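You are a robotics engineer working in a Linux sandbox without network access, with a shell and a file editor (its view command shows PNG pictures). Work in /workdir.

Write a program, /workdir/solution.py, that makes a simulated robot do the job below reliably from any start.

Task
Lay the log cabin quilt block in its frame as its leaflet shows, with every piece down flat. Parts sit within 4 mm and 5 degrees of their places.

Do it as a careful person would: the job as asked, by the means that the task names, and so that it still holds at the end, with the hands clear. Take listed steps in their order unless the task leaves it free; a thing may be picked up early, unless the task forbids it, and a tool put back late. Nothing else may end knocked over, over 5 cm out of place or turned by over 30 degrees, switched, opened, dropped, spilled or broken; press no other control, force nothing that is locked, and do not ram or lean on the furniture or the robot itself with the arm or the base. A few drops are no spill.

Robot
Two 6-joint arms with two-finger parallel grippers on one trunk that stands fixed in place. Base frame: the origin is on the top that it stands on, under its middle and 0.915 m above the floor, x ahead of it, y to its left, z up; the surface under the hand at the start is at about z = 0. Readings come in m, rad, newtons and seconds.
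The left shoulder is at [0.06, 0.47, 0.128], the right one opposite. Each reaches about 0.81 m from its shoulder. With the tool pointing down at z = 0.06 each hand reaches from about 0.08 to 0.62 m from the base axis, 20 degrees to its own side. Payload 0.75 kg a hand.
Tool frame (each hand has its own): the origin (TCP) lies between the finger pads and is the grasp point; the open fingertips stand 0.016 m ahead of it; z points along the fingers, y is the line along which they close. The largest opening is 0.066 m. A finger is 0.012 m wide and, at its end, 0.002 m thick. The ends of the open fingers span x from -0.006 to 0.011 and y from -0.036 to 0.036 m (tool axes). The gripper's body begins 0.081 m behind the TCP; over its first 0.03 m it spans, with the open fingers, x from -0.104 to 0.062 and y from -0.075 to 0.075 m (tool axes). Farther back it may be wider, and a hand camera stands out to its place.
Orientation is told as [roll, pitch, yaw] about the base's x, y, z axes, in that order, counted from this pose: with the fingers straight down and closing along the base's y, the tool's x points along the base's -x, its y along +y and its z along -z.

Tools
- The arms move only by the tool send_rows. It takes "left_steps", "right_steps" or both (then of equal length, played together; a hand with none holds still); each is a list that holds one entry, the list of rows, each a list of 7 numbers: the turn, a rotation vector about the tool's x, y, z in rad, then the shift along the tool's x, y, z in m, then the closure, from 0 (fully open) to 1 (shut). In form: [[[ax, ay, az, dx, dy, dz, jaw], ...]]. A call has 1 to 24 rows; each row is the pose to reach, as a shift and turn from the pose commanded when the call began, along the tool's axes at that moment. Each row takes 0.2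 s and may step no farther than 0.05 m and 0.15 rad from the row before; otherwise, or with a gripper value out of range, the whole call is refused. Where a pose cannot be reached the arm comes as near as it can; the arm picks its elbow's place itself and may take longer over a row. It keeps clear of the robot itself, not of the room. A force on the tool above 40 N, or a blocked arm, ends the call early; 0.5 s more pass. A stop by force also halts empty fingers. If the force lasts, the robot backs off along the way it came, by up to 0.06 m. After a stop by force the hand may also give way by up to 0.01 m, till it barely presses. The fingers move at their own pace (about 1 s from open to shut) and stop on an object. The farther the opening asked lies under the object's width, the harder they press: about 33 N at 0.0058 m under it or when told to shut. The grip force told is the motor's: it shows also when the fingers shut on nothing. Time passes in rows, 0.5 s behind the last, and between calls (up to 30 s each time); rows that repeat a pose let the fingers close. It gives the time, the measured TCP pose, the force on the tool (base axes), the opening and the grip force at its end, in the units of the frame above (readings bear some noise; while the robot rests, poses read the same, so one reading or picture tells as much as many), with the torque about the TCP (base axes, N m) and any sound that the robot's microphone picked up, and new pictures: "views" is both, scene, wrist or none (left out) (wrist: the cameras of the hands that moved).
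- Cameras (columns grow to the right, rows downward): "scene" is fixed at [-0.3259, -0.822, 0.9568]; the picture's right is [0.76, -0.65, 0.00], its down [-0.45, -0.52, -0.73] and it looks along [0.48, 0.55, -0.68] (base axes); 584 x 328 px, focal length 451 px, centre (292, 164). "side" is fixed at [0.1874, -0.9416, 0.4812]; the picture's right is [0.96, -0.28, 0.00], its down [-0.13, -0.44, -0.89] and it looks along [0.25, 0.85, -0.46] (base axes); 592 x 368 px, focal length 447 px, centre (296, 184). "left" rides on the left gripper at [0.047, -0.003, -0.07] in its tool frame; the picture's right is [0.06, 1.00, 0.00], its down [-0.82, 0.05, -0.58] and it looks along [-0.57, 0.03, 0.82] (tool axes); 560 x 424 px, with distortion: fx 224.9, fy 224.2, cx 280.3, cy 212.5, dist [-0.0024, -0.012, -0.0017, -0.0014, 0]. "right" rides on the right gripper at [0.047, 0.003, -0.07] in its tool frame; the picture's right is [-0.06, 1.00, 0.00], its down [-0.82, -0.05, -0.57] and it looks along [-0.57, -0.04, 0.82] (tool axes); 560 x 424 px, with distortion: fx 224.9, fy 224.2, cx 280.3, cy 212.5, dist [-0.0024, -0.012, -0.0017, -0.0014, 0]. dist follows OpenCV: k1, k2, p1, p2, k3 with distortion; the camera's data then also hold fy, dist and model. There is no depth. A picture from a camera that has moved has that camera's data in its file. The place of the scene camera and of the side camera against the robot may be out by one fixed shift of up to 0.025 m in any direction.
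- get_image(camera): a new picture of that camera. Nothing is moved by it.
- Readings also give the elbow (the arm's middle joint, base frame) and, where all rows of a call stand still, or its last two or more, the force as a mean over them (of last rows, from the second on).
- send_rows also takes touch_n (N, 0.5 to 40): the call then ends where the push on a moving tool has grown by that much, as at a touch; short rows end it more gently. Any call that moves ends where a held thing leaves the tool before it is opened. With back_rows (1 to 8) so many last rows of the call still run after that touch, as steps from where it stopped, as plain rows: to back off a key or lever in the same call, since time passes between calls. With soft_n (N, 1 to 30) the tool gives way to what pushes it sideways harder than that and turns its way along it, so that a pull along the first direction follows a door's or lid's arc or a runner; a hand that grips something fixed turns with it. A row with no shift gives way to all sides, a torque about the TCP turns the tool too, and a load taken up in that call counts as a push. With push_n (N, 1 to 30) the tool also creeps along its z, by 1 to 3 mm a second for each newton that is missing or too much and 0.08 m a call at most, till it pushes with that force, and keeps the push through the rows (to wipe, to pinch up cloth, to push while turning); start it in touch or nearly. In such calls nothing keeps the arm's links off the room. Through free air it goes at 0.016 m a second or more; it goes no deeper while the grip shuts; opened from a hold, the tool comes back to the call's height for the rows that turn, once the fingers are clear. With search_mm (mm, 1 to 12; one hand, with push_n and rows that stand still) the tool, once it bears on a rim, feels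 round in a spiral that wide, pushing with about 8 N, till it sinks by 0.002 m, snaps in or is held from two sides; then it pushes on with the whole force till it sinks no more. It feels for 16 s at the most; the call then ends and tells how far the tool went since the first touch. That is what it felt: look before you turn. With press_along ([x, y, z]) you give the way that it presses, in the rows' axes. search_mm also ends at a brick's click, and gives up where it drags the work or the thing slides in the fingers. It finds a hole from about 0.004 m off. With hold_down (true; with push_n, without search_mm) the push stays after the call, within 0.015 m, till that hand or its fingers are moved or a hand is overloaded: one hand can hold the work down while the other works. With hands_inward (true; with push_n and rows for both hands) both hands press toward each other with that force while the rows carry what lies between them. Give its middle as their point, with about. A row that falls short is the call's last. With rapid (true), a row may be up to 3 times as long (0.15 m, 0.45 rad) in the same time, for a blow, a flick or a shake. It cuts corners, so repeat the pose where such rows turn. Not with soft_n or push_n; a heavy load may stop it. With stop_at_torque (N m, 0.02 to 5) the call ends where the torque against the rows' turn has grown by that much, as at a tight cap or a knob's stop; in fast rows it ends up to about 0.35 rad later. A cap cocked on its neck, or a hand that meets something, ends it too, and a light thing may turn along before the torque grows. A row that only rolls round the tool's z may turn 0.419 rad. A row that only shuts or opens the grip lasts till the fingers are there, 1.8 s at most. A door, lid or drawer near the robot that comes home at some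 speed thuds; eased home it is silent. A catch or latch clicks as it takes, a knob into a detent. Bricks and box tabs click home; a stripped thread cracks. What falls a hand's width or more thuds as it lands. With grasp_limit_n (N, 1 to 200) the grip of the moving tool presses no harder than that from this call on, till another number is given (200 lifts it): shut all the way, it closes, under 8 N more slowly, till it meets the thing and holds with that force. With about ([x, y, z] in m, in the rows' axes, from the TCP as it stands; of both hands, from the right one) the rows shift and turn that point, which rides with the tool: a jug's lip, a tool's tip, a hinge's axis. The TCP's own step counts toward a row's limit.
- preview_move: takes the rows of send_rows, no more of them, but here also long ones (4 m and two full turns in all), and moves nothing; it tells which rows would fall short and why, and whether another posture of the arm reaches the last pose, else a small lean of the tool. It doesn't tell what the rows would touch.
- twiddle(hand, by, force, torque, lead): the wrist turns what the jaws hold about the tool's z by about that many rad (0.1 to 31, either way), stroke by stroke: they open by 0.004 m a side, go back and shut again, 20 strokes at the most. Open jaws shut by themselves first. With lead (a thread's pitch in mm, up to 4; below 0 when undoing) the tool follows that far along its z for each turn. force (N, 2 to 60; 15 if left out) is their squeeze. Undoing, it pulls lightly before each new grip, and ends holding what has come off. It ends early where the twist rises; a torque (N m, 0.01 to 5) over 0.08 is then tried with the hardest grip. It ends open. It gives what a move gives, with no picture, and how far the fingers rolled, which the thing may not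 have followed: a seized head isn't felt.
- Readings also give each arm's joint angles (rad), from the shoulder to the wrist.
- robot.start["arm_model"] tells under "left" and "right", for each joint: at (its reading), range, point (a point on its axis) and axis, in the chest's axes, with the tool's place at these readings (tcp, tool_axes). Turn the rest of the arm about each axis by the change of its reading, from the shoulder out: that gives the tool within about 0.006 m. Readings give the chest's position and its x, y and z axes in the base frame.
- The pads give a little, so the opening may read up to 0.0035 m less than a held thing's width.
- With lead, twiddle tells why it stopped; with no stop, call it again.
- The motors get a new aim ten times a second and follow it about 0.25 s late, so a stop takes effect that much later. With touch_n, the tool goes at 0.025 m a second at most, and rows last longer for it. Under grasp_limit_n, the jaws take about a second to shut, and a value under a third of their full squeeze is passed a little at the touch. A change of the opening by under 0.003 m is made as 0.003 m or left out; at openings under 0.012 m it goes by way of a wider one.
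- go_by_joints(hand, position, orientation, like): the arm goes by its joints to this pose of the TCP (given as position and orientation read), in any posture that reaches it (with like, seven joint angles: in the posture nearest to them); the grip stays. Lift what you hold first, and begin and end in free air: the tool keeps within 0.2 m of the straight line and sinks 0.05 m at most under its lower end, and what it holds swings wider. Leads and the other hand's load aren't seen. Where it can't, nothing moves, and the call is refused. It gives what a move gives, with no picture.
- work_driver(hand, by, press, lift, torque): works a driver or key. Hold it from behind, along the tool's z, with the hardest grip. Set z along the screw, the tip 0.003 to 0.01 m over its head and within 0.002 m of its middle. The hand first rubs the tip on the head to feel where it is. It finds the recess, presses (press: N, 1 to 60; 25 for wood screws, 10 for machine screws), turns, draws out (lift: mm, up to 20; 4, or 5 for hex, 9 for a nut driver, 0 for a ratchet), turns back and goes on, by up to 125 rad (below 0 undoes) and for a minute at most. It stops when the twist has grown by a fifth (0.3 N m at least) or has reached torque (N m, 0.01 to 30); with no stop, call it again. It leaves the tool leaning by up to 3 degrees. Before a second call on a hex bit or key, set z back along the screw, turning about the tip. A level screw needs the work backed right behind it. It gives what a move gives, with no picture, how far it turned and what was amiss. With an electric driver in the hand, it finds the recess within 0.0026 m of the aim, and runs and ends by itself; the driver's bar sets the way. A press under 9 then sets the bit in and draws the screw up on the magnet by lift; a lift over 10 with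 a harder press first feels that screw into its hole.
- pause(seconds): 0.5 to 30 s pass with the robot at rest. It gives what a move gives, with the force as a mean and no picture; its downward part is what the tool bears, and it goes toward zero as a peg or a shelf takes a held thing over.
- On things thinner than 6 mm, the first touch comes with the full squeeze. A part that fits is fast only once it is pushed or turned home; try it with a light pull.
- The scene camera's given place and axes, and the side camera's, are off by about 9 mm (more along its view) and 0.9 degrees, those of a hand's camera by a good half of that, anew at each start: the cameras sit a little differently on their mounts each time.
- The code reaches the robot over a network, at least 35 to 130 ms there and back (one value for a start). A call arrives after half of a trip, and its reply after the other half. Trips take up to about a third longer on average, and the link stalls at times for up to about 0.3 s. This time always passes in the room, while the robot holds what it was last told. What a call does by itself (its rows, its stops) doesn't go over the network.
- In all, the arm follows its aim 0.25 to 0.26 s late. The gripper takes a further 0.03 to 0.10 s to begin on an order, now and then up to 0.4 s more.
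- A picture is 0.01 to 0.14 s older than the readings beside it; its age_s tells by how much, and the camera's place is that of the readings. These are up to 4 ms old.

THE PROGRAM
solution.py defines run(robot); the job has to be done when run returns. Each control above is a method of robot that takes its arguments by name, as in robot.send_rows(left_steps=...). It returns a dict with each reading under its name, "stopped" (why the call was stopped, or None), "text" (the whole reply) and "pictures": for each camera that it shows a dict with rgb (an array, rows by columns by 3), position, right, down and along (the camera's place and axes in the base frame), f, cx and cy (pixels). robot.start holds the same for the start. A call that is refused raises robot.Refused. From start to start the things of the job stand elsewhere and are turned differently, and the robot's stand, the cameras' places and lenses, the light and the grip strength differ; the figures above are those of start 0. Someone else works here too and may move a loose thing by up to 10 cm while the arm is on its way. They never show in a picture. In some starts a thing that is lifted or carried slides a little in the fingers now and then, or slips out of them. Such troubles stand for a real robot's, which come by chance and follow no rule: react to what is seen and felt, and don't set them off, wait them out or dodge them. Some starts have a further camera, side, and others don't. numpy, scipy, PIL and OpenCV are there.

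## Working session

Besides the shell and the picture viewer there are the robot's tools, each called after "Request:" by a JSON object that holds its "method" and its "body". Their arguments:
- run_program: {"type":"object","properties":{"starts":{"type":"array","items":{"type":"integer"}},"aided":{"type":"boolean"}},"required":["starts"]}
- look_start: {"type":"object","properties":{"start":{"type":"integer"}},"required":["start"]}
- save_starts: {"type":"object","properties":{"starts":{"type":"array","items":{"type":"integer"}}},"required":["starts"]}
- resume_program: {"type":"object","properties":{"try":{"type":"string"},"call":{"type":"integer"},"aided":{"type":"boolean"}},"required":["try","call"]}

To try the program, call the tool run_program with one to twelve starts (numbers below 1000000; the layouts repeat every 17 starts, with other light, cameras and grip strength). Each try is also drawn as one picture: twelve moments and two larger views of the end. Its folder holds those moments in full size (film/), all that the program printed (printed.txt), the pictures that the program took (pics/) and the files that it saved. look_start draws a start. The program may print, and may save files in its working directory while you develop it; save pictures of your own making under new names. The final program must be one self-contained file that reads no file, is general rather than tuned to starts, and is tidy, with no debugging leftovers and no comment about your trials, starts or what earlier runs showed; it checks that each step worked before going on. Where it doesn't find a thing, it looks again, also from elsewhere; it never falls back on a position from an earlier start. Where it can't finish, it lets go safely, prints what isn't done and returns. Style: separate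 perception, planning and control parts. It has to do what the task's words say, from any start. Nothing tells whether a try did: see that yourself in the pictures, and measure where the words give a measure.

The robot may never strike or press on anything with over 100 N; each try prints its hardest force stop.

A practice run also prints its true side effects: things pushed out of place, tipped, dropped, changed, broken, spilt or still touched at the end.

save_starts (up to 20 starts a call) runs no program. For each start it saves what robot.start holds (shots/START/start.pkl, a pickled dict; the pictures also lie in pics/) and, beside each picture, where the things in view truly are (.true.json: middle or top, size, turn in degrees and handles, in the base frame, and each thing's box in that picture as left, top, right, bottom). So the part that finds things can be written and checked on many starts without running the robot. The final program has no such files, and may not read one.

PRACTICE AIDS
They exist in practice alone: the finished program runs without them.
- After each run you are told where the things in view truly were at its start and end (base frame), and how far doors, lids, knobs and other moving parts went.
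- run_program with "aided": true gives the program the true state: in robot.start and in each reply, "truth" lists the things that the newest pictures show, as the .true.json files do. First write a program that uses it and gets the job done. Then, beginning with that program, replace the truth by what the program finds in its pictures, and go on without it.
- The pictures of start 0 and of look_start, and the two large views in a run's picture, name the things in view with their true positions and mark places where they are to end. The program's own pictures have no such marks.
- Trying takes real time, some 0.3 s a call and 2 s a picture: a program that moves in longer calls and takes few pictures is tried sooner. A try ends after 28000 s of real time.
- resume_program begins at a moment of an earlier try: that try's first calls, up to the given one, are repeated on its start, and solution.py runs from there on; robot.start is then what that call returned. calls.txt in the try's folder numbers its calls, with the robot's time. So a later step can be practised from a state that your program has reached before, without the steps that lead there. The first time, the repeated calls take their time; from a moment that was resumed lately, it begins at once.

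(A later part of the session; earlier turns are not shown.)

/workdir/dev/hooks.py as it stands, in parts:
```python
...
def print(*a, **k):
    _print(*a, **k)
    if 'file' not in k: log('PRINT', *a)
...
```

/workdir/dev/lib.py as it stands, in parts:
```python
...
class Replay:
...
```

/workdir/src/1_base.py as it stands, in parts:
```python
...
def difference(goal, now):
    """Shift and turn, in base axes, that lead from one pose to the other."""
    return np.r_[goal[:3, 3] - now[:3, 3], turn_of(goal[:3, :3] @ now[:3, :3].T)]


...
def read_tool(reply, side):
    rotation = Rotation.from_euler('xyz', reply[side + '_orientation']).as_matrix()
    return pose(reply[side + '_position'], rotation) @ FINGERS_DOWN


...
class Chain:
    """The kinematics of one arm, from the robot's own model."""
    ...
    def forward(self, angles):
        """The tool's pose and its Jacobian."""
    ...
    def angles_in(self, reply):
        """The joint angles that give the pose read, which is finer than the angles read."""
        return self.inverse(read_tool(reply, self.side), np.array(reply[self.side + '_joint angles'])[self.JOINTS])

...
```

Request:
{"method": "run_program", "body": {"starts": [14,15,18,21,22,23,25,26,27,28,29,30]}}

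```text
start 14: the program ran to its end; ended at 704 s after 384 calls; force stops 0; side effects: none; picture: runs/017_start14/film.png
truly, at the start (base frame, m): quilt block frame middle [0.247, -0.1, 0.012], turned 169.0 degrees; long blue log middle [0.255, 0.301, 0.013], turned -11.0 degrees; short blue log middle [0.21, 0.127, 0.013], turned -11.0 degrees; long pink log middle [0.243, 0.182, 0.013], turned -11.0 degrees; short pink log middle [0.283, 0.235, 0.013], turned -11.0 degrees; long purple log middle [0.382, -0.486, 0.017], turned 7.0 degrees; short purple log middle [0.265, -0.319, 0.017], turned 7.0 degrees; long yellow log middle [0.377, -0.365, 0.017], turned 7.0 degrees; short yellow log middle [0.266, -0.439, 0.017], turned 7.0 degrees; long green log middle [0.397, -0.423, 0.021], turned 7.0 degrees; short green log middle [0.247, -0.381, 0.021], turned 7.0 degrees; long cream log middle [0.395, -0.303, 0.021], turned 7.0 degrees; short cream log middle [0.154, 0.26, 0.021], turned -11.0 degrees; red hearth square middle [0.25, -0.502, 0.025], turned 7.0 degrees; sugar packet middle [0.52, 0.031, 0.01], turned -98.0 degrees; cocoa packet middle [0.511, -0.034, 0.01], turned -98.0 degrees
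truly, at the end (base frame, m): quilt block frame middle [0.248, -0.1, 0.012], turned 169.0 degrees; long blue log middle [0.265, -0.013, 0.024], turned -11.0 degrees; short blue log middle [0.159, -0.095, 0.024], turned 79.0 degrees; long pink log middle [0.243, -0.189, 0.024], turned -11.0 degrees; short pink log middle [0.334, -0.118, 0.024], turned 79.0 degrees; long purple log middle [0.261, -0.038, 0.028], turned -11.0 degrees; short purple log middle [0.183, -0.101, 0.028], turned 79.0 degrees; long yellow log middle [0.246, -0.165, 0.028], turned -11.0 degrees; short yellow log middle [0.31, -0.112, 0.028], turned 79.0 degrees; long green log middle [0.255, -0.061, 0.032], turned -11.0 degrees; short green log middle [0.207, -0.105, 0.032], turned 79.0 degrees; long cream log middle [0.251, -0.141, 0.032], turned -11.0 degrees; short cream log middle [0.286, -0.108, 0.032], turned 79.0 degrees; red hearth square middle [0.248, -0.101, 0.036], turned -11.0 degrees; long log tray middle [0.238, 0.21, 0.007], turned -101.0 degrees; short log tray middle [0.329, -0.405, 0.007], turned -83.0 degrees
truly, parts that move: second island drawer slides from 0 (shut) to 400 (open) mm: 0 at the start, 0 to 0 on the way, 0 at the end
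The quilt block is laid.

start 15: the program ran to its end; ended at 688 s after 383 calls; force stops 0; side effects: none; picture: runs/017_start15/film.png
truly, at the start (base frame, m): quilt block frame middle [0.244, -0.08, 0.012], turned -86.0 degrees; long blue log middle [0.241, 0.316, 0.013], turned 2.0 degrees; short blue log middle [0.235, 0.135, 0.013], turned 2.0 degrees; long pink log middle [0.255, 0.196, 0.013], turned 2.0 degrees; short pink log middle [0.283, 0.257, 0.013], turned 2.0 degrees; long purple log middle [0.394, -0.442, 0.017], turned 1.0 degrees; short purple log middle [0.296, -0.262, 0.017], turned 1.0 degrees; long yellow log middle [0.402, -0.321, 0.017], turned 1.0 degrees; short yellow log middle [0.284, -0.383, 0.017], turned 1.0 degrees; long green log middle [0.416, -0.381, 0.021], turned 1.0 degrees; short green log middle [0.271, -0.323, 0.021], turned 1.0 degrees; long cream log middle [0.427, -0.261, 0.021], turned 1.0 degrees; short cream log middle [0.151, 0.252, 0.021], turned 2.0 degrees; red hearth square middle [0.261, -0.443, 0.025], turned 1.0 degrees; sugar packet middle [0.52, 0.031, 0.01], turned -98.0 degrees; mint tea packet middle [0.529, 0.1, 0.01], turned -98.0 degrees
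truly, at the end (base frame, m): quilt block frame middle [0.244, -0.078, 0.012], turned -86.0 degrees; long blue log middle [0.239, 0.01, 0.024], turned 4.0 degrees; short blue log middle [0.157, -0.097, 0.024], turned 94.0 degrees; long pink log middle [0.262, -0.166, 0.024], turned 4.0 degrees; short pink log middle [0.332, -0.071, 0.024], turned 94.0 degrees; long purple log middle [0.24, -0.015, 0.028], turned 4.0 degrees; short purple log middle [0.182, -0.094, 0.028], turned 94.0 degrees; long yellow log middle [0.26, -0.141, 0.028], turned 4.0 degrees; short yellow log middle [0.308, -0.074, 0.028], turned 94.0 degrees; long green log middle [0.241, -0.039, 0.032], turned 4.0 degrees; short green log middle [0.206, -0.094, 0.032], turned 94.0 degrees; long cream log middle [0.259, -0.117, 0.032], turned 4.0 degrees; short cream log middle [0.283, -0.076, 0.032], turned 94.0 degrees; red hearth square middle [0.245, -0.079, 0.036], turned 2.0 degrees; long log tray middle [0.244, 0.223, 0.007], turned -88.0 degrees; short log tray middle [0.35, -0.355, 0.007], turned -89.0 degrees
truly, parts that move: first island drawer slides from 0 (shut) to 400 (open) mm: 0 at the start, 0 to 0 on the way, 0 at the end; second island drawer slides from 0 (shut) to 400 (open) mm: 0 at the start, 0 to 0 on the way, 0 at the end
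The quilt block is laid.

start 18: the program ran to its end; ended at 679 s after 376 calls; force stops 0; side effects: none; picture: runs/017_start18/film.png
truly, at the start (base frame, m): quilt block frame middle [0.287, -0.096, 0.012], turned -9.0 degrees; long blue log middle [0.243, 0.298, 0.013], turned 1.0 degrees; short blue log middle [0.236, 0.118, 0.013], turned 1.0 degrees; long pink log middle [0.256, 0.178, 0.013], turned 1.0 degrees; short pink log middle [0.285, 0.239, 0.013], turned 1.0 degrees; long purple log middle [0.374, -0.503, 0.017], turned -1.0 degrees; short purple log middle [0.282, -0.321, 0.017], turned -1.0 degrees; long yellow log middle [0.387, -0.384, 0.017], turned -1.0 degrees; short yellow log middle [0.266, -0.441, 0.017], turned -1.0 degrees; long green log middle [0.398, -0.444, 0.021], turned -1.0 degrees; short green log middle [0.256, -0.381, 0.021], turned -1.0 degrees; long cream log middle [0.413, -0.324, 0.021], turned -1.0 degrees; short cream log middle [0.153, 0.236, 0.021], turned 1.0 degrees; red hearth square middle [0.241, -0.501, 0.025], turned -1.0 degrees; long log tray middle [0.245, 0.205, 0.007], turned -89.0 degrees; cocoa packet middle [0.511, -0.034, 0.01], turned -98.0 degrees
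truly, at the end (base frame, m): quilt block frame middle [0.287, -0.094, 0.012], turned -9.0 degrees; long blue log middle [0.302, -0.007, 0.024], turned -9.0 degrees; short blue log middle [0.198, -0.092, 0.024], turned 81.0 degrees; long pink log middle [0.286, -0.184, 0.024], turned -9.0 degrees; short pink log middle [0.375, -0.108, 0.024], turned 81.0 degrees; long purple log middle [0.298, -0.032, 0.028], turned -9.0 degrees; short purple log middle [0.223, -0.096, 0.028], turned 81.0 degrees; long yellow log middle [0.29, -0.159, 0.028], turned -9.0 degrees; short yellow log middle [0.35, -0.105, 0.028], turned 81.0 degrees; long green log middle [0.294, -0.056, 0.032], turned -9.0 degrees; short green log middle [0.247, -0.1, 0.032], turned 81.0 degrees; long cream log middle [0.294, -0.135, 0.032], turned -9.0 degrees; short cream log middle [0.326, -0.101, 0.032], turned 81.0 degrees; red hearth square middle [0.286, -0.094, 0.036], turned -11.0 degrees; long log tray middle [0.245, 0.205, 0.007], turned -89.0 degrees; short log tray middle [0.333, -0.415, 0.007], turned -91.0 degrees
truly, parts that move: second island drawer slides from 0 (shut) to 400 (open) mm: 0 at the start, 0 to 0 on the way, 0 at the end
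Mishap: the short yellow log is not where it was.
The quilt block is laid.

start 21: the program ran to its end; ended at 647 s after 375 calls; force stops 0; side effects: none; picture: runs/017_start21/film.png
truly, at the start (base frame, m): quilt block frame middle [0.244, -0.083, 0.012], turned -96.0 degrees; long blue log middle [0.267, 0.321, 0.013], turned 0.0 degrees; short blue log middle [0.256, 0.141, 0.013], turned 0.0 degrees; long pink log middle [0.278, 0.201, 0.013], turned 0.0 degrees; short pink log middle [0.308, 0.261, 0.013], turned 0.0 degrees; long purple log middle [0.383, -0.482, 0.017], turned 10.0 degrees; short purple log middle [0.258, -0.321, 0.017], turned 10.0 degrees; long yellow log middle [0.373, -0.362, 0.017], turned 10.0 degrees; short yellow log middle [0.266, -0.442, 0.017], turned 10.0 degrees; long green log middle [0.396, -0.419, 0.021], turned 10.0 degrees; short green log middle [0.244, -0.384, 0.021], turned 10.0 degrees; long cream log middle [0.387, -0.299, 0.021], turned 10.0 degrees; short cream log middle [0.176, 0.26, 0.021], turned 0.0 degrees; red hearth square middle [0.252, -0.505, 0.025], turned 10.0 degrees; sugar packet middle [0.52, 0.031, 0.01], turned -98.0 degrees; cocoa packet middle [0.511, -0.034, 0.01], turned -98.0 degrees
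truly, at the end (base frame, m): quilt block frame middle [0.244, -0.081, 0.012], turned -96.0 degrees; long blue log middle [0.254, 0.006, 0.024], turned -6.0 degrees; short blue log middle [0.155, -0.083, 0.024], turned 84.0 degrees; long pink log middle [0.247, -0.17, 0.024], turned -6.0 degrees; short pink log middle [0.332, -0.09, 0.024], turned 84.0 degrees; long purple log middle [0.252, -0.018, 0.028], turned -6.0 degrees; short purple log middle [0.179, -0.086, 0.028], turned 84.0 degrees; long yellow log middle [0.249, -0.146, 0.028], turned -6.0 degrees; short yellow log middle [0.307, -0.088, 0.028], turned 84.0 degrees; long green log middle [0.249, -0.042, 0.032], turned -6.0 degrees; short green log middle [0.204, -0.089, 0.032], turned 84.0 degrees; long cream log middle [0.252, -0.122, 0.032], turned -6.0 degrees; short cream log middle [0.283, -0.086, 0.032], turned 84.0 degrees; red hearth square middle [0.244, -0.082, 0.036], turned -4.0 degrees; long log tray middle [0.268, 0.228, 0.007], turned -90.0 degrees; short log tray middle [0.326, -0.404, 0.007], turned -80.0 degrees
truly, parts that move: first island drawer slides from 0 (shut) to 400 (open) mm: 0 at the start, 0 to 0 on the way, 0 at the end; second island drawer slides from 0 (shut) to 400 (open) mm: 0 at the start, 0 to 0 on the way, 0 at the end
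Mishap: the long yellow log is not where it was.
The quilt block is laid.

start 22: the program ran to its end; ended at 456 s after 237 calls; force stops 0; side effects: none; picture: runs/017_start22/film.png
truly, at the start (base frame, m): quilt block frame middle [0.27, -0.075, 0.012], turned -89.0 degrees; long blue log middle [0.237, 0.292, 0.013], turned 3.0 degrees; short blue log middle [0.234, 0.111, 0.013], turned 3.0 degrees; long pink log middle [0.253, 0.173, 0.013], turned 3.0 degrees; short pink log middle [0.28, 0.234, 0.013], turned 3.0 degrees; long purple log middle [0.387, -0.445, 0.017], turned 1.0 degrees; short purple log middle [0.286, -0.267, 0.017], turned 1.0 degrees; long yellow log middle [0.394, -0.324, 0.017], turned 1.0 degrees; short yellow log middle [0.276, -0.387, 0.017], turned 1.0 degrees; long green log middle [0.408, -0.384, 0.021], turned 1.0 degrees; short green log middle [0.263, -0.328, 0.021], turned 1.0 degrees; long cream log middle [0.417, -0.264, 0.021], turned 1.0 degrees; short cream log middle [0.148, 0.227, 0.021], turned 3.0 degrees; red hearth square middle [0.254, -0.448, 0.025], turned 1.0 degrees; sugar packet middle [0.52, 0.031, 0.01], turned -98.0 degrees; long log tray middle [0.242, 0.199, 0.007], turned -87.0 degrees
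truly, at the end (base frame, m): quilt block frame middle [0.27, -0.074, 0.012], turned -89.0 degrees; long blue log middle [0.269, 0.014, 0.024], turned 1.0 degrees; short blue log middle [0.182, -0.088, 0.024], turned 91.0 degrees; long pink log middle [0.284, -0.162, 0.024], turned 1.0 degrees; short pink log middle [0.359, -0.072, 0.024], turned 91.0 degrees; long purple log middle [0.27, -0.011, 0.028], turned 1.0 degrees; short purple log middle [0.207, -0.088, 0.028], turned 91.0 degrees; long yellow log middle [0.394, -0.324, 0.017], turned 1.0 degrees; short yellow log middle [0.276, -0.387, 0.017], turned 1.0 degrees; long green log middle [0.408, -0.384, 0.021], turned 1.0 degrees; short green log middle [0.263, -0.328, 0.021], turned 1.0 degrees; long cream log middle [0.417, -0.264, 0.021], turned 1.0 degrees; short cream log middle [0.148, 0.227, 0.021], turned 3.0 degrees; red hearth square middle [0.254, -0.448, 0.025], turned 1.0 degrees; long log tray middle [0.242, 0.199, 0.007], turned -87.0 degrees; short log tray middle [0.341, -0.359, 0.007], turned -89.0 degrees
truly, parts that move: first island drawer slides from 0 (shut) to 400 (open) mm: 0 at the start, 0 to 0 on the way, 0 at the end; second island drawer slides from 0 (shut) to 400 (open) mm: 0 at the start, 0 to 0 on the way, 0 at the end
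Not done, as the long yellow log is not to be found.  Not laid: long yellow log, short yellow log, long green log, short green log, long cream log, short cream log, red hearth square.

start 23: the program ran to its end; ended at 670 s after 380 calls; force stops 0; side effects: none; picture: runs/017_start23/film.png
truly, at the start (base frame, m): quilt block frame middle [0.262, -0.09, 0.012], turned 10.0 degrees; long blue log middle [0.275, 0.294, 0.013], turned 1.0 degrees; short blue log middle [0.266, 0.114, 0.013], turned 1.0 degrees; long pink log middle [0.287, 0.174, 0.013], turned 1.0 degrees; short pink log middle [0.316, 0.234, 0.013], turned 1.0 degrees; long purple log middle [0.405, -0.491, 0.017], turned 10.0 degrees; short purple log middle [0.278, -0.331, 0.017], turned 10.0 degrees; long yellow log middle [0.393, -0.372, 0.017], turned 10.0 degrees; short yellow log middle [0.287, -0.452, 0.017], turned 10.0 degrees; long green log middle [0.417, -0.428, 0.021], turned 10.0 degrees; short green log middle [0.264, -0.395, 0.021], turned 10.0 degrees; long cream log middle [0.407, -0.308, 0.021], turned 10.0 degrees; short cream log middle [0.184, 0.232, 0.021], turned 1.0 degrees; red hearth square middle [0.274, -0.515, 0.025], turned 10.0 degrees; sugar packet middle [0.52, 0.031, 0.01], turned -98.0 degrees; cocoa packet middle [0.511, -0.034, 0.01], turned -98.0 degrees
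truly, at the end (base frame, m): quilt block frame middle [0.263, -0.09, 0.012], turned 10.0 degrees; long blue log middle [0.248, -0.003, 0.024], turned 10.0 degrees; short blue log middle [0.178, -0.117, 0.024], turned 100.0 degrees; long pink log middle [0.29, -0.175, 0.024], turned 10.0 degrees; short pink log middle [0.349, -0.073, 0.024], turned 100.0 degrees; long purple log middle [0.252, -0.027, 0.028], turned 10.0 degrees; short purple log middle [0.202, -0.113, 0.028], turned 100.0 degrees; long yellow log middle [0.286, -0.15, 0.028], turned 10.0 degrees; short yellow log middle [0.325, -0.077, 0.028], turned 100.0 degrees; long green log middle [0.256, -0.051, 0.032], turned 10.0 degrees; short green log middle [0.226, -0.109, 0.032], turned 100.0 degrees; long cream log middle [0.283, -0.126, 0.032], turned 10.0 degrees; short cream log middle [0.301, -0.084, 0.032], turned 100.0 degrees; red hearth square middle [0.263, -0.089, 0.036], turned 9.0 degrees; long log tray middle [0.276, 0.201, 0.007], turned -89.0 degrees; short log tray middle [0.347, -0.413, 0.007], turned -80.0 degrees
truly, parts that move: first island drawer slides from 0 (shut) to 400 (open) mm: 0 at the start, 0 to 0 on the way, 0 at the end; second island drawer slides from 0 (shut) to 400 (open) mm: 0 at the start, 0 to 0 on the way, 0 at the end
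The quilt block is laid.

start 25: the program ran to its end; ended at 0 s after 0 calls; force stops 0; side effects: none; picture: runs/017_start25/film.png
truly, at the start (base frame, m): quilt block frame middle [0.24, -0.078, 0.012], turned -94.0 degrees; long blue log middle [0.28, 0.31, 0.013], turned 1.0 degrees; short blue log middle [0.272, 0.129, 0.013], turned 1.0 degrees; long pink log middle [0.293, 0.19, 0.013], turned 1.0 degrees; short pink log middle [0.322, 0.251, 0.013], turned 1.0 degrees; long purple log middle [0.394, -0.46, 0.017], turned 18.0 degrees; short purple log middle [0.247, -0.319, 0.017], turned 18.0 degrees; long yellow log middle [0.366, -0.343, 0.017], turned 18.0 degrees; short yellow log middle [0.272, -0.437, 0.017], turned 18.0 degrees; long green log middle [0.397, -0.396, 0.021], turned 18.0 degrees; short green log middle [0.242, -0.384, 0.021], turned 18.0 degrees; long cream log middle [0.371, -0.278, 0.021], turned 18.0 degrees; short cream log middle [0.19, 0.248, 0.021], turned 1.0 degrees; red hearth square middle [0.268, -0.502, 0.025], turned 18.0 degrees; sugar packet middle [0.52, 0.031, 0.01], turned -98.0 degrees; cocoa packet middle [0.511, -0.034, 0.01], turned -98.0 degrees
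truly, at the end (base frame, m): quilt block frame middle [0.24, -0.078, 0.012], turned -94.0 degrees; long blue log middle [0.28, 0.31, 0.013], turned 1.0 degrees; short blue log middle [0.272, 0.129, 0.013], turned 1.0 degrees; long pink log middle [0.293, 0.19, 0.013], turned 1.0 degrees; short pink log middle [0.322, 0.251, 0.013], turned 1.0 degrees; long purple log middle [0.394, -0.46, 0.017], turned 18.0 degrees; short purple log middle [0.247, -0.319, 0.017], turned 18.0 degrees; long yellow log middle [0.366, -0.343, 0.017], turned 18.0 degrees; short yellow log middle [0.272, -0.437, 0.017], turned 18.0 degrees; long green log middle [0.397, -0.396, 0.021], turned 18.0 degrees; short green log middle [0.242, -0.384, 0.021], turned 18.0 degrees; long cream log middle [0.371, -0.278, 0.021], turned 18.0 degrees; short cream log middle [0.19, 0.248, 0.021], turned 1.0 degrees; red hearth square middle [0.268, -0.502, 0.025], turned 18.0 degrees; sugar packet middle [0.52, 0.031, 0.01], turned -98.0 degrees; cocoa packet middle [0.511, -0.034, 0.01], turned -98.0 degrees
Mishap: a pose is out of reach.
Mishap: a pose is out of reach.
Mishap: a pose is out of reach.
Mishap: a pose is out of reach.
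Mishap: a pose is out of reach.
Not done, as a pose is out of reach.  Not laid: long blue log, short blue log, long pink log, short pink log, long purple log, short purple log, long yellow log, short yellow log, long green log, short green log, long cream log, short cream log, red hearth square.
Mishap: a pose is out of reach.
Mishap: a pose is out of reach.
Mishap: a pose is out of reach.
Mishap: a pose is out of reach.
Mishap: a pose is out of reach.
The hands are not clear, as a pose is out of reach.

start 26: the program ran to its end; ended at 725 s after 408 calls; force stops 0; side effects: none; picture: runs/017_start26/film.png
truly, at the start (base frame, m): quilt block frame middle [0.243, -0.129, 0.012], turned 7.0 degrees; long blue log middle [0.246, 0.292, 0.013], turned 1.0 degrees; short blue log middle [0.237, 0.112, 0.013], turned 1.0 degrees; long pink log middle [0.258, 0.172, 0.013], turned 1.0 degrees; short pink log middle [0.287, 0.233, 0.013], turned 1.0 degrees; long purple log middle [0.356, -0.507, 0.017], turned 3.0 degrees; short purple log middle [0.252, -0.332, 0.017], turned 3.0 degrees; long yellow log middle [0.361, -0.387, 0.017], turned 3.0 degrees; short yellow log middle [0.245, -0.452, 0.017], turned 3.0 degrees; long green log middle [0.377, -0.446, 0.021], turned 3.0 degrees; short green log middle [0.23, -0.393, 0.021], turned 3.0 degrees; long cream log middle [0.383, -0.326, 0.021], turned 3.0 degrees; short cream log middle [0.155, 0.23, 0.021], turned 1.0 degrees; red hearth square middle [0.224, -0.513, 0.025], turned 3.0 degrees; short log tray middle [0.31, -0.422, 0.007], turned -87.0 degrees; jar candle middle [0.58, -0.377, 0.073], turned -90.0 degrees
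truly, at the end (base frame, m): quilt block frame middle [0.243, -0.128, 0.012], turned 7.0 degrees; long blue log middle [0.232, -0.041, 0.024], turned 7.0 degrees; short blue log middle [0.157, -0.151, 0.024], turned 97.0 degrees; long pink log middle [0.267, -0.214, 0.024], turned 7.0 degrees; short pink log middle [0.33, -0.116, 0.024], turned 97.0 degrees; long purple log middle [0.236, -0.065, 0.028], turned 7.0 degrees; short purple log middle [0.182, -0.15, 0.028], turned 97.0 degrees; long yellow log middle [0.263, -0.19, 0.028], turned 7.0 degrees; short yellow log middle [0.306, -0.121, 0.028], turned 97.0 degrees; long green log middle [0.24, -0.089, 0.032], turned 7.0 degrees; short green log middle [0.206, -0.147, 0.032], turned 97.0 degrees; long cream log middle [0.259, -0.166, 0.032], turned 7.0 degrees; short cream log middle [0.282, -0.124, 0.032], turned 97.0 degrees; red hearth square middle [0.243, -0.129, 0.036], turned 8.0 degrees; long log tray middle [0.248, 0.199, 0.007], turned -89.0 degrees; short log tray middle [0.31, -0.422, 0.007], turned -87.0 degrees
truly, parts that move: second island drawer slides from 0 (shut) to 400 (open) mm: 0 at the start, 0 to 0 on the way, 0 at the end
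Mishap: an end of the long yellow log is caught on the wall.
Mishap: an end of the long yellow log is caught on the wall.
The quilt block is laid.

start 27: the program ran to its end; ended at 686 s after 378 calls; force stops 0; side effects: none; picture: runs/017_start27/film.png
truly, at the start (base frame, m): quilt block frame middle [0.219, -0.059, 0.012], turned -179.0 degrees; long blue log middle [0.26, 0.327, 0.013], turned -8.0 degrees; short blue log middle [0.223, 0.15, 0.013], turned -8.0 degrees; long pink log middle [0.253, 0.206, 0.013], turned -8.0 degrees; short pink log middle [0.292, 0.262, 0.013], turned -8.0 degrees; long purple log middle [0.378, -0.422, 0.017], turned 1.0 degrees; short purple log middle [0.28, -0.243, 0.017], turned 1.0 degrees; long yellow log middle [0.387, -0.302, 0.017], turned 1.0 degrees; short yellow log middle [0.268, -0.363, 0.017], turned 1.0 degrees; long green log middle [0.4, -0.362, 0.021], turned 1.0 degrees; short green log middle [0.256, -0.303, 0.021], turned 1.0 degrees; long cream log middle [0.411, -0.242, 0.021], turned 1.0 degrees; short cream log middle [0.161, 0.28, 0.021], turned -8.0 degrees; red hearth square middle [0.245, -0.424, 0.025], turned 1.0 degrees; short log tray middle [0.334, -0.336, 0.007], turned -89.0 degrees; cocoa packet middle [0.511, 0.016, 0.01], turned -98.0 degrees
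truly, at the end (base frame, m): quilt block frame middle [0.219, -0.059, 0.012], turned -180.0 degrees; long blue log middle [0.219, 0.029, 0.024], turned 0.0 degrees; short blue log middle [0.131, -0.071, 0.024], turned 90.0 degrees; long pink log middle [0.231, -0.147, 0.024], turned 0.0 degrees; short pink log middle [0.307, -0.057, 0.024], turned 90.0 degrees; long purple log middle [0.219, 0.005, 0.028], turned 0.0 degrees; short purple log middle [0.155, -0.072, 0.028], turned 90.0 degrees; long yellow log middle [0.231, -0.123, 0.028], turned 0.0 degrees; short yellow log middle [0.283, -0.058, 0.028], turned 90.0 degrees; long green log middle [0.219, -0.02, 0.032], turned 0.0 degrees; short green log middle [0.18, -0.072, 0.032], turned 90.0 degrees; long cream log middle [0.231, -0.098, 0.032], turned 0.0 degrees; short cream log middle [0.258, -0.059, 0.032], turned 90.0 degrees; red hearth square middle [0.219, -0.06, 0.036], turned 0.0 degrees; long log tray middle [0.247, 0.234, 0.007], turned -98.0 degrees; short log tray middle [0.334, -0.336, 0.007], turned -89.0 degrees
truly, parts that move: first island drawer slides from 0 (shut) to 400 (open) mm: 0 at the start, 0 to 0 on the way, 0 at the end; second island drawer slides from 0 (shut) to 400 (open) mm: 0 at the start, 0 to 0 on the way, 0 at the end
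The quilt block is laid.

start 28: the program ran to its end; ended at 726 s after 422 calls; force stops 0; side effects: none; picture: runs/017_start28/film.png
truly, at the start (base frame, m): quilt block frame middle [0.226, -0.076, 0.012], turned -93.0 degrees; long blue log middle [0.252, 0.3, 0.013], turned -5.0 degrees; short blue log middle [0.223, 0.122, 0.013], turned -5.0 degrees; long pink log middle [0.251, 0.18, 0.013], turned -5.0 degrees; short pink log middle [0.286, 0.237, 0.013], turned -5.0 degrees; long purple log middle [0.393, -0.462, 0.017], turned 23.0 degrees; short purple log middle [0.235, -0.333, 0.017], turned 23.0 degrees; long yellow log middle [0.356, -0.347, 0.017], turned 23.0 degrees; short yellow log middle [0.269, -0.449, 0.017], turned 23.0 degrees; long green log middle [0.391, -0.398, 0.021], turned 23.0 degrees; short green log middle [0.235, -0.398, 0.021], turned 23.0 degrees; long cream log middle [0.355, -0.282, 0.021], turned 23.0 degrees; short cream log middle [0.155, 0.249, 0.021], turned -5.0 degrees; red hearth square middle [0.271, -0.514, 0.025], turned 23.0 degrees; sugar packet middle [0.52, 0.031, 0.01], turned -98.0 degrees; cocoa packet middle [0.511, -0.034, 0.01], turned -98.0 degrees
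truly, at the end (base frame, m): quilt block frame middle [0.226, -0.076, 0.012], turned -93.0 degrees; long blue log middle [0.231, 0.012, 0.024], turned -3.0 degrees; short blue log middle [0.137, -0.083, 0.024], turned 87.0 degrees; long pink log middle [0.233, -0.165, 0.024], turned -3.0 degrees; short pink log middle [0.314, -0.08, 0.024], turned 87.0 degrees; long purple log middle [0.229, -0.013, 0.028], turned -3.0 degrees; short purple log middle [0.161, -0.085, 0.028], turned 87.0 degrees; long yellow log middle [0.234, -0.141, 0.028], turned -3.0 degrees; short yellow log middle [0.289, -0.08, 0.028], turned 87.0 degrees; long green log middle [0.229, -0.037, 0.032], turned -3.0 degrees; short green log middle [0.186, -0.086, 0.032], turned 87.0 degrees; long cream log middle [0.236, -0.116, 0.032], turned -3.0 degrees; short cream log middle [0.265, -0.078, 0.032], turned 87.0 degrees; red hearth square middle [0.225, -0.075, 0.036], turned -5.0 degrees; long log tray middle [0.243, 0.208, 0.007], turned -95.0 degrees; short log tray middle [0.32, -0.398, 0.007], turned -67.0 degrees
truly, parts that move: first island drawer slides from 0 (shut) to 400 (open) mm: 0 at the start, 0 to 0 on the way, 0 at the end; second island drawer slides from 0 (shut) to 400 (open) mm: 0 at the start, 0 to 0 on the way, 0 at the end
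Mishap: an end of the long yellow log is caught on the wall.
Mishap: an end of the long yellow log is caught on the wall.
Mishap: an end of the long yellow log is caught on the wall.
Mishap: an end of the long yellow log is caught on the wall.
Mishap: the short cream log is not where it was.
The quilt block is laid.

start 29: the program ran to its end; ended at 706 s after 386 calls; force stops 0; side effects: none; picture: runs/017_start29/film.png
truly, at the start (base frame, m): quilt block frame middle [0.283, -0.09, 0.012], turned -101.0 degrees; long blue log middle [0.292, 0.309, 0.013], turned -8.0 degrees; short blue log middle [0.255, 0.132, 0.013], turned -8.0 degrees; long pink log middle [0.285, 0.189, 0.013], turned -8.0 degrees; short pink log middle [0.323, 0.244, 0.013], turned -8.0 degrees; long purple log middle [0.349, -0.489, 0.017], turned -1.0 degrees; short purple log middle [0.256, -0.307, 0.017], turned -1.0 degrees; long yellow log middle [0.361, -0.369, 0.017], turned -1.0 degrees; short yellow log middle [0.241, -0.427, 0.017], turned -1.0 degrees; long green log middle [0.373, -0.429, 0.021], turned -1.0 degrees; short green log middle [0.23, -0.367, 0.021], turned -1.0 degrees; long cream log middle [0.387, -0.309, 0.021], turned -1.0 degrees; short cream log middle [0.192, 0.262, 0.021], turned -8.0 degrees; red hearth square middle [0.216, -0.487, 0.025], turned -1.0 degrees; sugar packet middle [0.52, 0.031, 0.01], turned -98.0 degrees; cocoa packet middle [0.511, -0.034, 0.01], turned -98.0 degrees
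truly, at the end (base frame, m): quilt block frame middle [0.284, -0.089, 0.012], turned -101.0 degrees; long blue log middle [0.301, -0.002, 0.024], turned -11.0 degrees; short blue log middle [0.195, -0.083, 0.024], turned 79.0 degrees; long pink log middle [0.279, -0.178, 0.024], turned -11.0 degrees; short pink log middle [0.37, -0.106, 0.024], turned 79.0 degrees; long purple log middle [0.296, -0.026, 0.028], turned -11.0 degrees; short purple log middle [0.219, -0.088, 0.028], turned 79.0 degrees; long yellow log middle [0.283, -0.154, 0.028], turned -11.0 degrees; short yellow log middle [0.346, -0.101, 0.028], turned 79.0 degrees; long green log middle [0.292, -0.05, 0.032], turned -11.0 degrees; short green log middle [0.243, -0.093, 0.032], turned 79.0 degrees; long cream log middle [0.288, -0.13, 0.032], turned -11.0 degrees; short cream log middle [0.322, -0.097, 0.032], turned 79.0 degrees; red hearth square middle [0.281, -0.089, 0.036], turned -11.0 degrees; short log tray middle [0.307, -0.401, 0.007], turned -91.0 degrees; long log tray middle [0.279, 0.217, 0.007], turned -98.0 degrees
Mishap: the long purple log is not where it was.
The quilt block is laid.

start 30: the program ran to its end; ended at 732 s after 406 calls; force stops 0; side effects: none; picture: runs/017_start30/film.png
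truly, at the start (base frame, m): quilt block frame middle [0.294, -0.08, 0.012], turned -92.0 degrees; long blue log middle [0.26, 0.294, 0.013], turned 7.0 degrees; short blue log middle [0.269, 0.114, 0.013], turned 7.0 degrees; long pink log middle [0.284, 0.176, 0.013], turned 7.0 degrees; short pink log middle [0.307, 0.239, 0.013], turned 7.0 degrees; long purple log middle [0.345, -0.452, 0.017], turned 1.0 degrees; short purple log middle [0.244, -0.274, 0.017], turned 1.0 degrees; long yellow log middle [0.352, -0.332, 0.017], turned 1.0 degrees; short yellow log middle [0.234, -0.395, 0.017], turned 1.0 degrees; long green log middle [0.366, -0.391, 0.021], turned 1.0 degrees; short green log middle [0.221, -0.335, 0.021], turned 1.0 degrees; long cream log middle [0.375, -0.271, 0.021], turned 1.0 degrees; short cream log middle [0.176, 0.224, 0.021], turned 7.0 degrees; red hearth square middle [0.212, -0.455, 0.025], turned 1.0 degrees; jar candle middle [0.58, -0.377, 0.073], turned -90.0 degrees; long log tray middle [0.271, 0.202, 0.007], turned -83.0 degrees
truly, at the end (base frame, m): quilt block frame middle [0.294, -0.08, 0.012], turned -92.0 degrees; long blue log middle [0.298, 0.008, 0.024], turned -2.0 degrees; short blue log middle [0.206, -0.09, 0.024], turned 88.0 degrees; long pink log middle [0.303, -0.169, 0.024], turned -2.0 degrees; short pink log middle [0.382, -0.083, 0.024], turned 88.0 degrees; long purple log middle [0.297, -0.017, 0.028], turned -2.0 degrees; short purple log middle [0.23, -0.09, 0.028], turned 88.0 degrees; long yellow log middle [0.303, -0.145, 0.028], turned -2.0 degrees; short yellow log middle [0.358, -0.082, 0.028], turned 88.0 degrees; long green log middle [0.296, -0.041, 0.032], turned -2.0 degrees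; short green log middle [0.255, -0.092, 0.032], turned 88.0 degrees; long cream log middle [0.304, -0.12, 0.032], turned -2.0 degrees; short cream log middle [0.333, -0.082, 0.032], turned 88.0 degrees; red hearth square middle [0.294, -0.081, 0.036], turned -2.0 degrees; short log tray middle [0.3, -0.366, 0.007], turned -89.0 degrees; long log tray middle [0.271, 0.202, 0.007], turned -83.0 degrees
truly, parts that move: first island drawer slides from 0 (shut) to 400 (open) mm: 0 at the start, 0 to 0 on the way, 0 at the end; second island drawer slides from 0 (shut) to 400 (open) mm: 0 at the start, 0 to 0 on the way, 0 at the end
Mishap: the right arm stopped: stopped in row 9 (right hand): the held thing left the tool; the commanded pose is now the measured one.
Mishap: the right arm stopped: stopped in row 12 (right hand): the held thing left the tool; the commanded pose is now the measured one.
Mishap: the red hearth square is not in the fingers.
The quilt block is laid.
```

```bash
cd /workdir && export OMP_NUM_THREADS=1; cat > dev/g3.py <<'EOF'
exec(open('/workdir/dev/lib.py').read())
rb=Replay('017_start25');s=rb.start
for side in('left','right'):
    print(side,s[side+'_position'],s[side+'_orientation'],s[side+'_joint angles'],s['arm_model'][side]['range'])
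    c=Chain(s,side)
    try: print(c.angles_in(s))
    except Mishap as e: print(e)
    print(difference(read_tool(s,side),c.forward(np.array(s[side+'_joint angles'])[c.JOINTS])[0]))
EOF
python3 dev/g3.py; grep -n "find_\|mount\|SEARCH" runs/017_start22/log.txt | cut -c1-170 | head -60; ls runs/017_start22/ov | tail -20 | tr '\n' ' '
```

```text
left [0.353, 0.026, 0.2144] [0.009, 0.007, -0.002] [0.988, 0.88, 0.0, 0.204, 0.002, 2.07, 0.984] [[-3.05433, 3.05433], [-1.81514, 1.22173], [0.0, 0.0], [0.03491, 3.10669], [-3.05433, 3.05433], [-1.8326, 2.19911], [-3.05433, 3.05433]]
a pose is out of reach
[ 0.     0.     0.001 -0.    -0.     0.002]
right [0.4112, -0.3892, 0.2736] [-0.002, 0.012, 0.002] [0.225, 0.023, 0.0, 1.391, 0.002, 1.74, 0.222] [[-3.05433, 3.05433], [-1.81514, 1.22173], [0.0, 0.0], [0.03491, 3.10669], [-3.05433, 3.05433], [-1.8326, 2.19911], [-3.05433, 3.05433]]
[0.226 0.023 1.391 0.001 1.74  0.223]
[-0.     0.    -0.    -0.001  0.    -0.001]
4:[  7     9]   mount right True [-11.7  -4.8   8.3   0.1  -0.1   0.2]
7:[  9    12]   find_frame True ['L1193 e1.00 c0.91 ends[1.0, 1.0]'] (array([269.5, -73.4]), np.float64(0.7))
9:[ 11    17]   find_piece long purple log True (array([ 384.2, -445.6,   23.8]), np.float64(0.9), np.float64(0.0), np.False_)
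10:[ 11    17]   find_piece short purple log True (array([ 286.5, -269. ,   15.1]), np.float64(1.1), np.float64(0.0), np.False_)
11:[ 11    17]   find_piece long green log True (array([ 407.4, -386.5,   21.7]), np.float64(1.6), np.float64(0.0), np.False_)
12:[ 11    17]   find_piece short green log True (array([ 262.7, -329.5,   19.5]), np.float64(0.7), np.float64(0.0), np.False_)
15:[ 15    30]   mount left True [-2.7 -4.1  1.2 -0.4  0.2 -0.1]
18:[ 17    33]   find_frame True ['L1034 e0.99 c1.00 ends[1.0, 1.0]'] (array([267.4, -85.3]), np.float64(1.7))
20:[ 19    36]   find_piece long blue log True (array([235.1, 282.1,  11.3]), np.float64(3.9), np.float64(0.0), np.False_)
21:[ 19    36]   find_piece long pink log True (array([253.2, 163.2,  11.5]), np.float64(3.6), np.float64(0.0), np.False_)
22:[ 19    36]   find_piece short pink log True (array([281. , 225.2,   9.3]), np.float64(3.8), np.float64(0.0), np.False_)
23:[ 19    36]   find_piece short cream log True (array([147.1, 216.4,  20.3]), np.float64(3.8), np.float64(0.0), np.False_)
59:[ 43    80] SEARCH short blue log
61:[ 45    84]   find_piece short blue log False False
63:[ 47    94]   find_piece short blue log True (array([225.3, 103.4,   9.7]), np.float64(2.6), np.float64(0.0), np.False_)
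298:[207   377] SEARCH long yellow log
300:[209   383]   find_piece red hearth square True (array([ 248.4, -449.4,   24. ]), np.float64(-88.5), np.float64(0.0), np.False_)
301:[209   383]   find_piece long yellow log False False
303:[211   392]   find_piece long yellow log False False
305:[213   397]   find_piece long yellow log False False
307:[215   402]   find_piece long cream log True (array([ 408.7, -263.5,   22. ]), np.float64(1.6), np.float64(0.0), np.False_)
308:[215   402]   find_piece long yellow log False False
310:[217   407]   find_piece long yellow log False False
312:[219   413]   find_piece long yellow log False False
314:[221   417]   find_piece long yellow log False False
317:[224   423]   find_piece long yellow log False False
319:[226   431]   find_piece long yellow log False False
321:[228   435]   find_piece long yellow log False False
323:[230   440]   find_piece long yellow log False False
325:[232   445]   find_piece long yellow log False False
327:[234   450]   find_piece long yellow log False False
329:[236   453]   find_piece long yellow log False False
204_117.jpg 204_118.jpg 207_119.jpg 207_120.jpg 209_121.jpg 209_122.jpg 211_123.jpg 213_124.jpg 215_125.jpg 215_126.jpg 217_127.jpg 219_128.jpg 221_129.jpg 224_130.jpg 226_131.jpg 228_132.jpg 230_133.jpg 232_134.jpg 234_135.jpg 236_136.jpg 
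```

```bash
cd /workdir && grep -B14 -A3 "caught on" runs/017_start26/log.txt | cut -c1-175 | head -44; grep -B2 "caught on" runs/017_start28/log.txt | cut -c1-175
```

```text
[221   404]   follow frame True L1572 e0.91 c0.97 ends[1.0, 0.99] rel [ 0.2 -0.3  0.2  0.  -0.1 -0.1] chi 1.5 at [ 237.  -131.8    0. ] 7.0
[223   409]   move r [ 258.9 -189.4   74.9] 7 miss [-0.1  0.7 -0.8  0.1  0.1  0.3] calls 2 op 23.3
[224   409]   held [0.83]  [ 0.4 -0.3  8.1 -0.   0.5 -0. ] 
[224   409]   follow frame True L629 e0.90 c0.96 ends[0.61] rel [ 0.1 -0.1 -0.3 -0.  -0.  -0. ] chi 0.9 at [ 237.  -131.8    0. ] 7.0
[225   413]   move r [ 254.4 -189.6   56.9] 7 miss [ 0.6 -0.2 -0.8 -0.3  0.2 -0. ] calls 1 op 23.3
[226   413]   held [0.85]  [ 0.7 -0.2  8.7  0.2 -0.7 -0.3] 
[226   413]   follow frame True L615 e0.92 c0.83 ends[0.85] rel [ 0.5  0.5 -0.1 -0.  -0.  -0.1] chi 1.2 at [ 236.5 -132.3    0. ] 7.2
[226   413]   MISFIT along -0.0 outward [-4.6 -3.8] up [ 8.6 10.8]
[227   415]   move r [ 254.1 -190.    49.2] 7 miss [ 0.8 -0.1  1.   0.1 -0.2 -0.1] calls 1 op 23.3
[227   415] PUSH_OUT right long yellow log
[227   415] LET_GO
[230   418]   held [0.85]  [ 1.3 -0.2  4.9  0.3  0.8  0.3] 
[230   418]   follow frame True L770 e0.93 c0.84 ends[0.73, 1.0] rel [ 0.  -0.6 -0.1 -0.   0.  -0. ] chi 0.9 at [ 236.4 -131.7    0. ] 7.2
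[230   418]   MISFIT along 0.8 outward [-3.1 -3.9] up [ 1.6 -1.2]
[230   418] PRINT Mishap: an end of the long yellow log is caught on the wall.
[230   418] INSERT right long yellow log
[231   421]   move r [ 197.8 -196.2   97.1] 7 miss [ 1.3  0.3 -0.6  0.1 -0.  -0.2] calls 1 op 23.3
[232   421]   held [0.85]  [ 1.4 -0.   4.4  0.1  0.3  0.1] 
--
[233   424]   move r [ 257.9 -189.    78.6] 7 miss [-0.2  0.1 -0.4 -0.1  0.1  0.1] calls 1 op 23.3
[234   424]   held [0.84]  [ 1.3 -0.   4.8  0.2  0.9  0.1] 
[234   424]   follow frame True L620 e0.90 c0.97 ends[0.86] rel [ 0.2  0.2 -0.1  0.  -0.   0. ] chi 0.8 at [ 236.8 -131.6    0. ] 7.2
[235   428]   move r [ 253.2 -189.7   60.2] 7 miss [ 0.6  0.  -0.5 -0.   0.1 -0.3] calls 1 op 23.3
[236   428]   held [0.84]  [ 1.3 -0.   4.7  0.3  0.7  0.1] 
[236   428]   follow frame True L595 e0.99 c0.79 ends[1.0] rel [-0.2 -0.2 -0.3 -0.   0.  -0.2] chi 1.1 at [ 236.8 -131.4    0. ] 7.3
[236   428]   MISFIT along 1.1 outward [-4.1 -3.1] up [9.  9.2]
[237   430]   move r [ 253.5 -189.3   51.2] 7 miss [ 0.8  0.1  0.5 -0.2 -0.1 -0. ] calls 1 op 23.3
[237   430] PUSH_OUT right long yellow log
[237   430] LET_GO
[239   433]   move r [ 253.8 -188.9   49.6] 7 miss [ 0.  -0.1 -0.3 -0.1  0.1  0.1] calls 1 op 28.4
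[241   434]   held [0.85]  [ 1.5 -0.2  6.   0.5  1.8  0.2] 
[241   434]   follow frame True L769 e0.97 c0.83 ends[0.62, 1.0] rel [ 0.3  0.5 -0.1 -0.   0.   0.2] chi 0.9 at [ 236.8 -131.8    0. ] 7.2
[241   434]   MISFIT along 1.1 outward [-4.1 -4.8] up [ 1.9 -1. ]
[241   434] PRINT Mishap: an end of the long yellow log is caught on the wall.
[241   434] INSERT right long yellow log
[242   437]   move r [ 197.6 -196.3   97. ] 7 miss [ 0.9 -0.2 -0.  -0.  -0.1 -0. ] calls 1 op 23.3
[243   437]   held [0.86]  [ 1.9 -0.   5.9  0.3  0.6  0.1] 
[216   380]   follow frame True L826 e0.96 c0.94 ends[1.0, 1.0] rel [ 0.6  0.2 -0.2 -0.   0.   0.1] chi 0.9 at [222.9 -74.7   0. ] -3.0
[216   380]   MISFIT along 0.4 outward [-5.8 -5.4] up [ 1.8 -1.1]
[216   380] PRINT Mishap: an end of the long yellow log is caught on the wall.
--
[227   396]   follow frame True L819 e0.83 c0.95 ends[1.0, 1.0] rel [ 0.1  0.3 -0.  -0.   0.  -0. ] chi 0.5 at [223.1 -74.8   0. ] -2.9
[227   396]   MISFIT along 1.1 outward [-5.5 -4.8] up [ 2.1 -1.1]
[227   396] PRINT Mishap: an end of the long yellow log is caught on the wall.
--
[237   411]   follow frame True L792 e0.80 c0.95 ends[0.88, 0.75] rel [-0.1  0.1 -0.1 -0.   0.  -0.1] chi 0.4 at [223.4 -74.8   0. ] -2.8
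[237   411]   MISFIT along 1.4 outward [-4.8 -4.8] up [ 2.3 -0.9]
[237   411] PRINT Mishap: an end of the long yellow log is caught on the wall.
--
[248   427]   follow frame True L785 e0.92 c0.96 ends[0.83] rel [ 0.5  0.3 -0.1 -0.   0.  -0. ] chi 0.8 at [223.2 -74.9   0. ] -2.9
[248   427]   MISFIT along 0.4 outward [-5.5 -5.2] up [ 1.8 -1.1]
[248   427] PRINT Mishap: an end of the long yellow log is caught on the wall.
```

```bash
cd /workdir && export OMP_NUM_THREADS=1; cat dev/ov.py; python3 dev/ov.py 017_22:11:3 :215:1 :217:0 017_26:230:0 017_28:237:0 :216:0
```

```text
import sys,glob,cv2,numpy as np
# usage: ov.py RUN:call[:k] ...   (k = which overlay of that call, default first)
fs=[]
for a in sys.argv[1:]:
    r,c,*k=a.split(':'); r=r if '_' in r else None
    d=r or d
    fs.append(sorted(glob.glob(f'/workdir/runs/{d.replace("_","_start")}/ov/{int(c):03d}_*.jpg'))[int(k[0]) if k else 0])
ims=[cv2.imread(f) for f in fs][:6];cols=2 if len(ims)<=4 else 3
if cols==3: ims=[cv2.resize(i,None,fx=.75,fy=.75,interpolation=cv2.INTER_AREA) for i in ims]
if len(ims)==1: cols=1
while len(ims)%cols: ims.append(ims[0]*0)
cv2.imwrite('/workdir/v/o.jpg',np.vstack([np.hstack(ims[i:i+cols]) for i in range(0,len(ims),cols)]),[1,92])
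```

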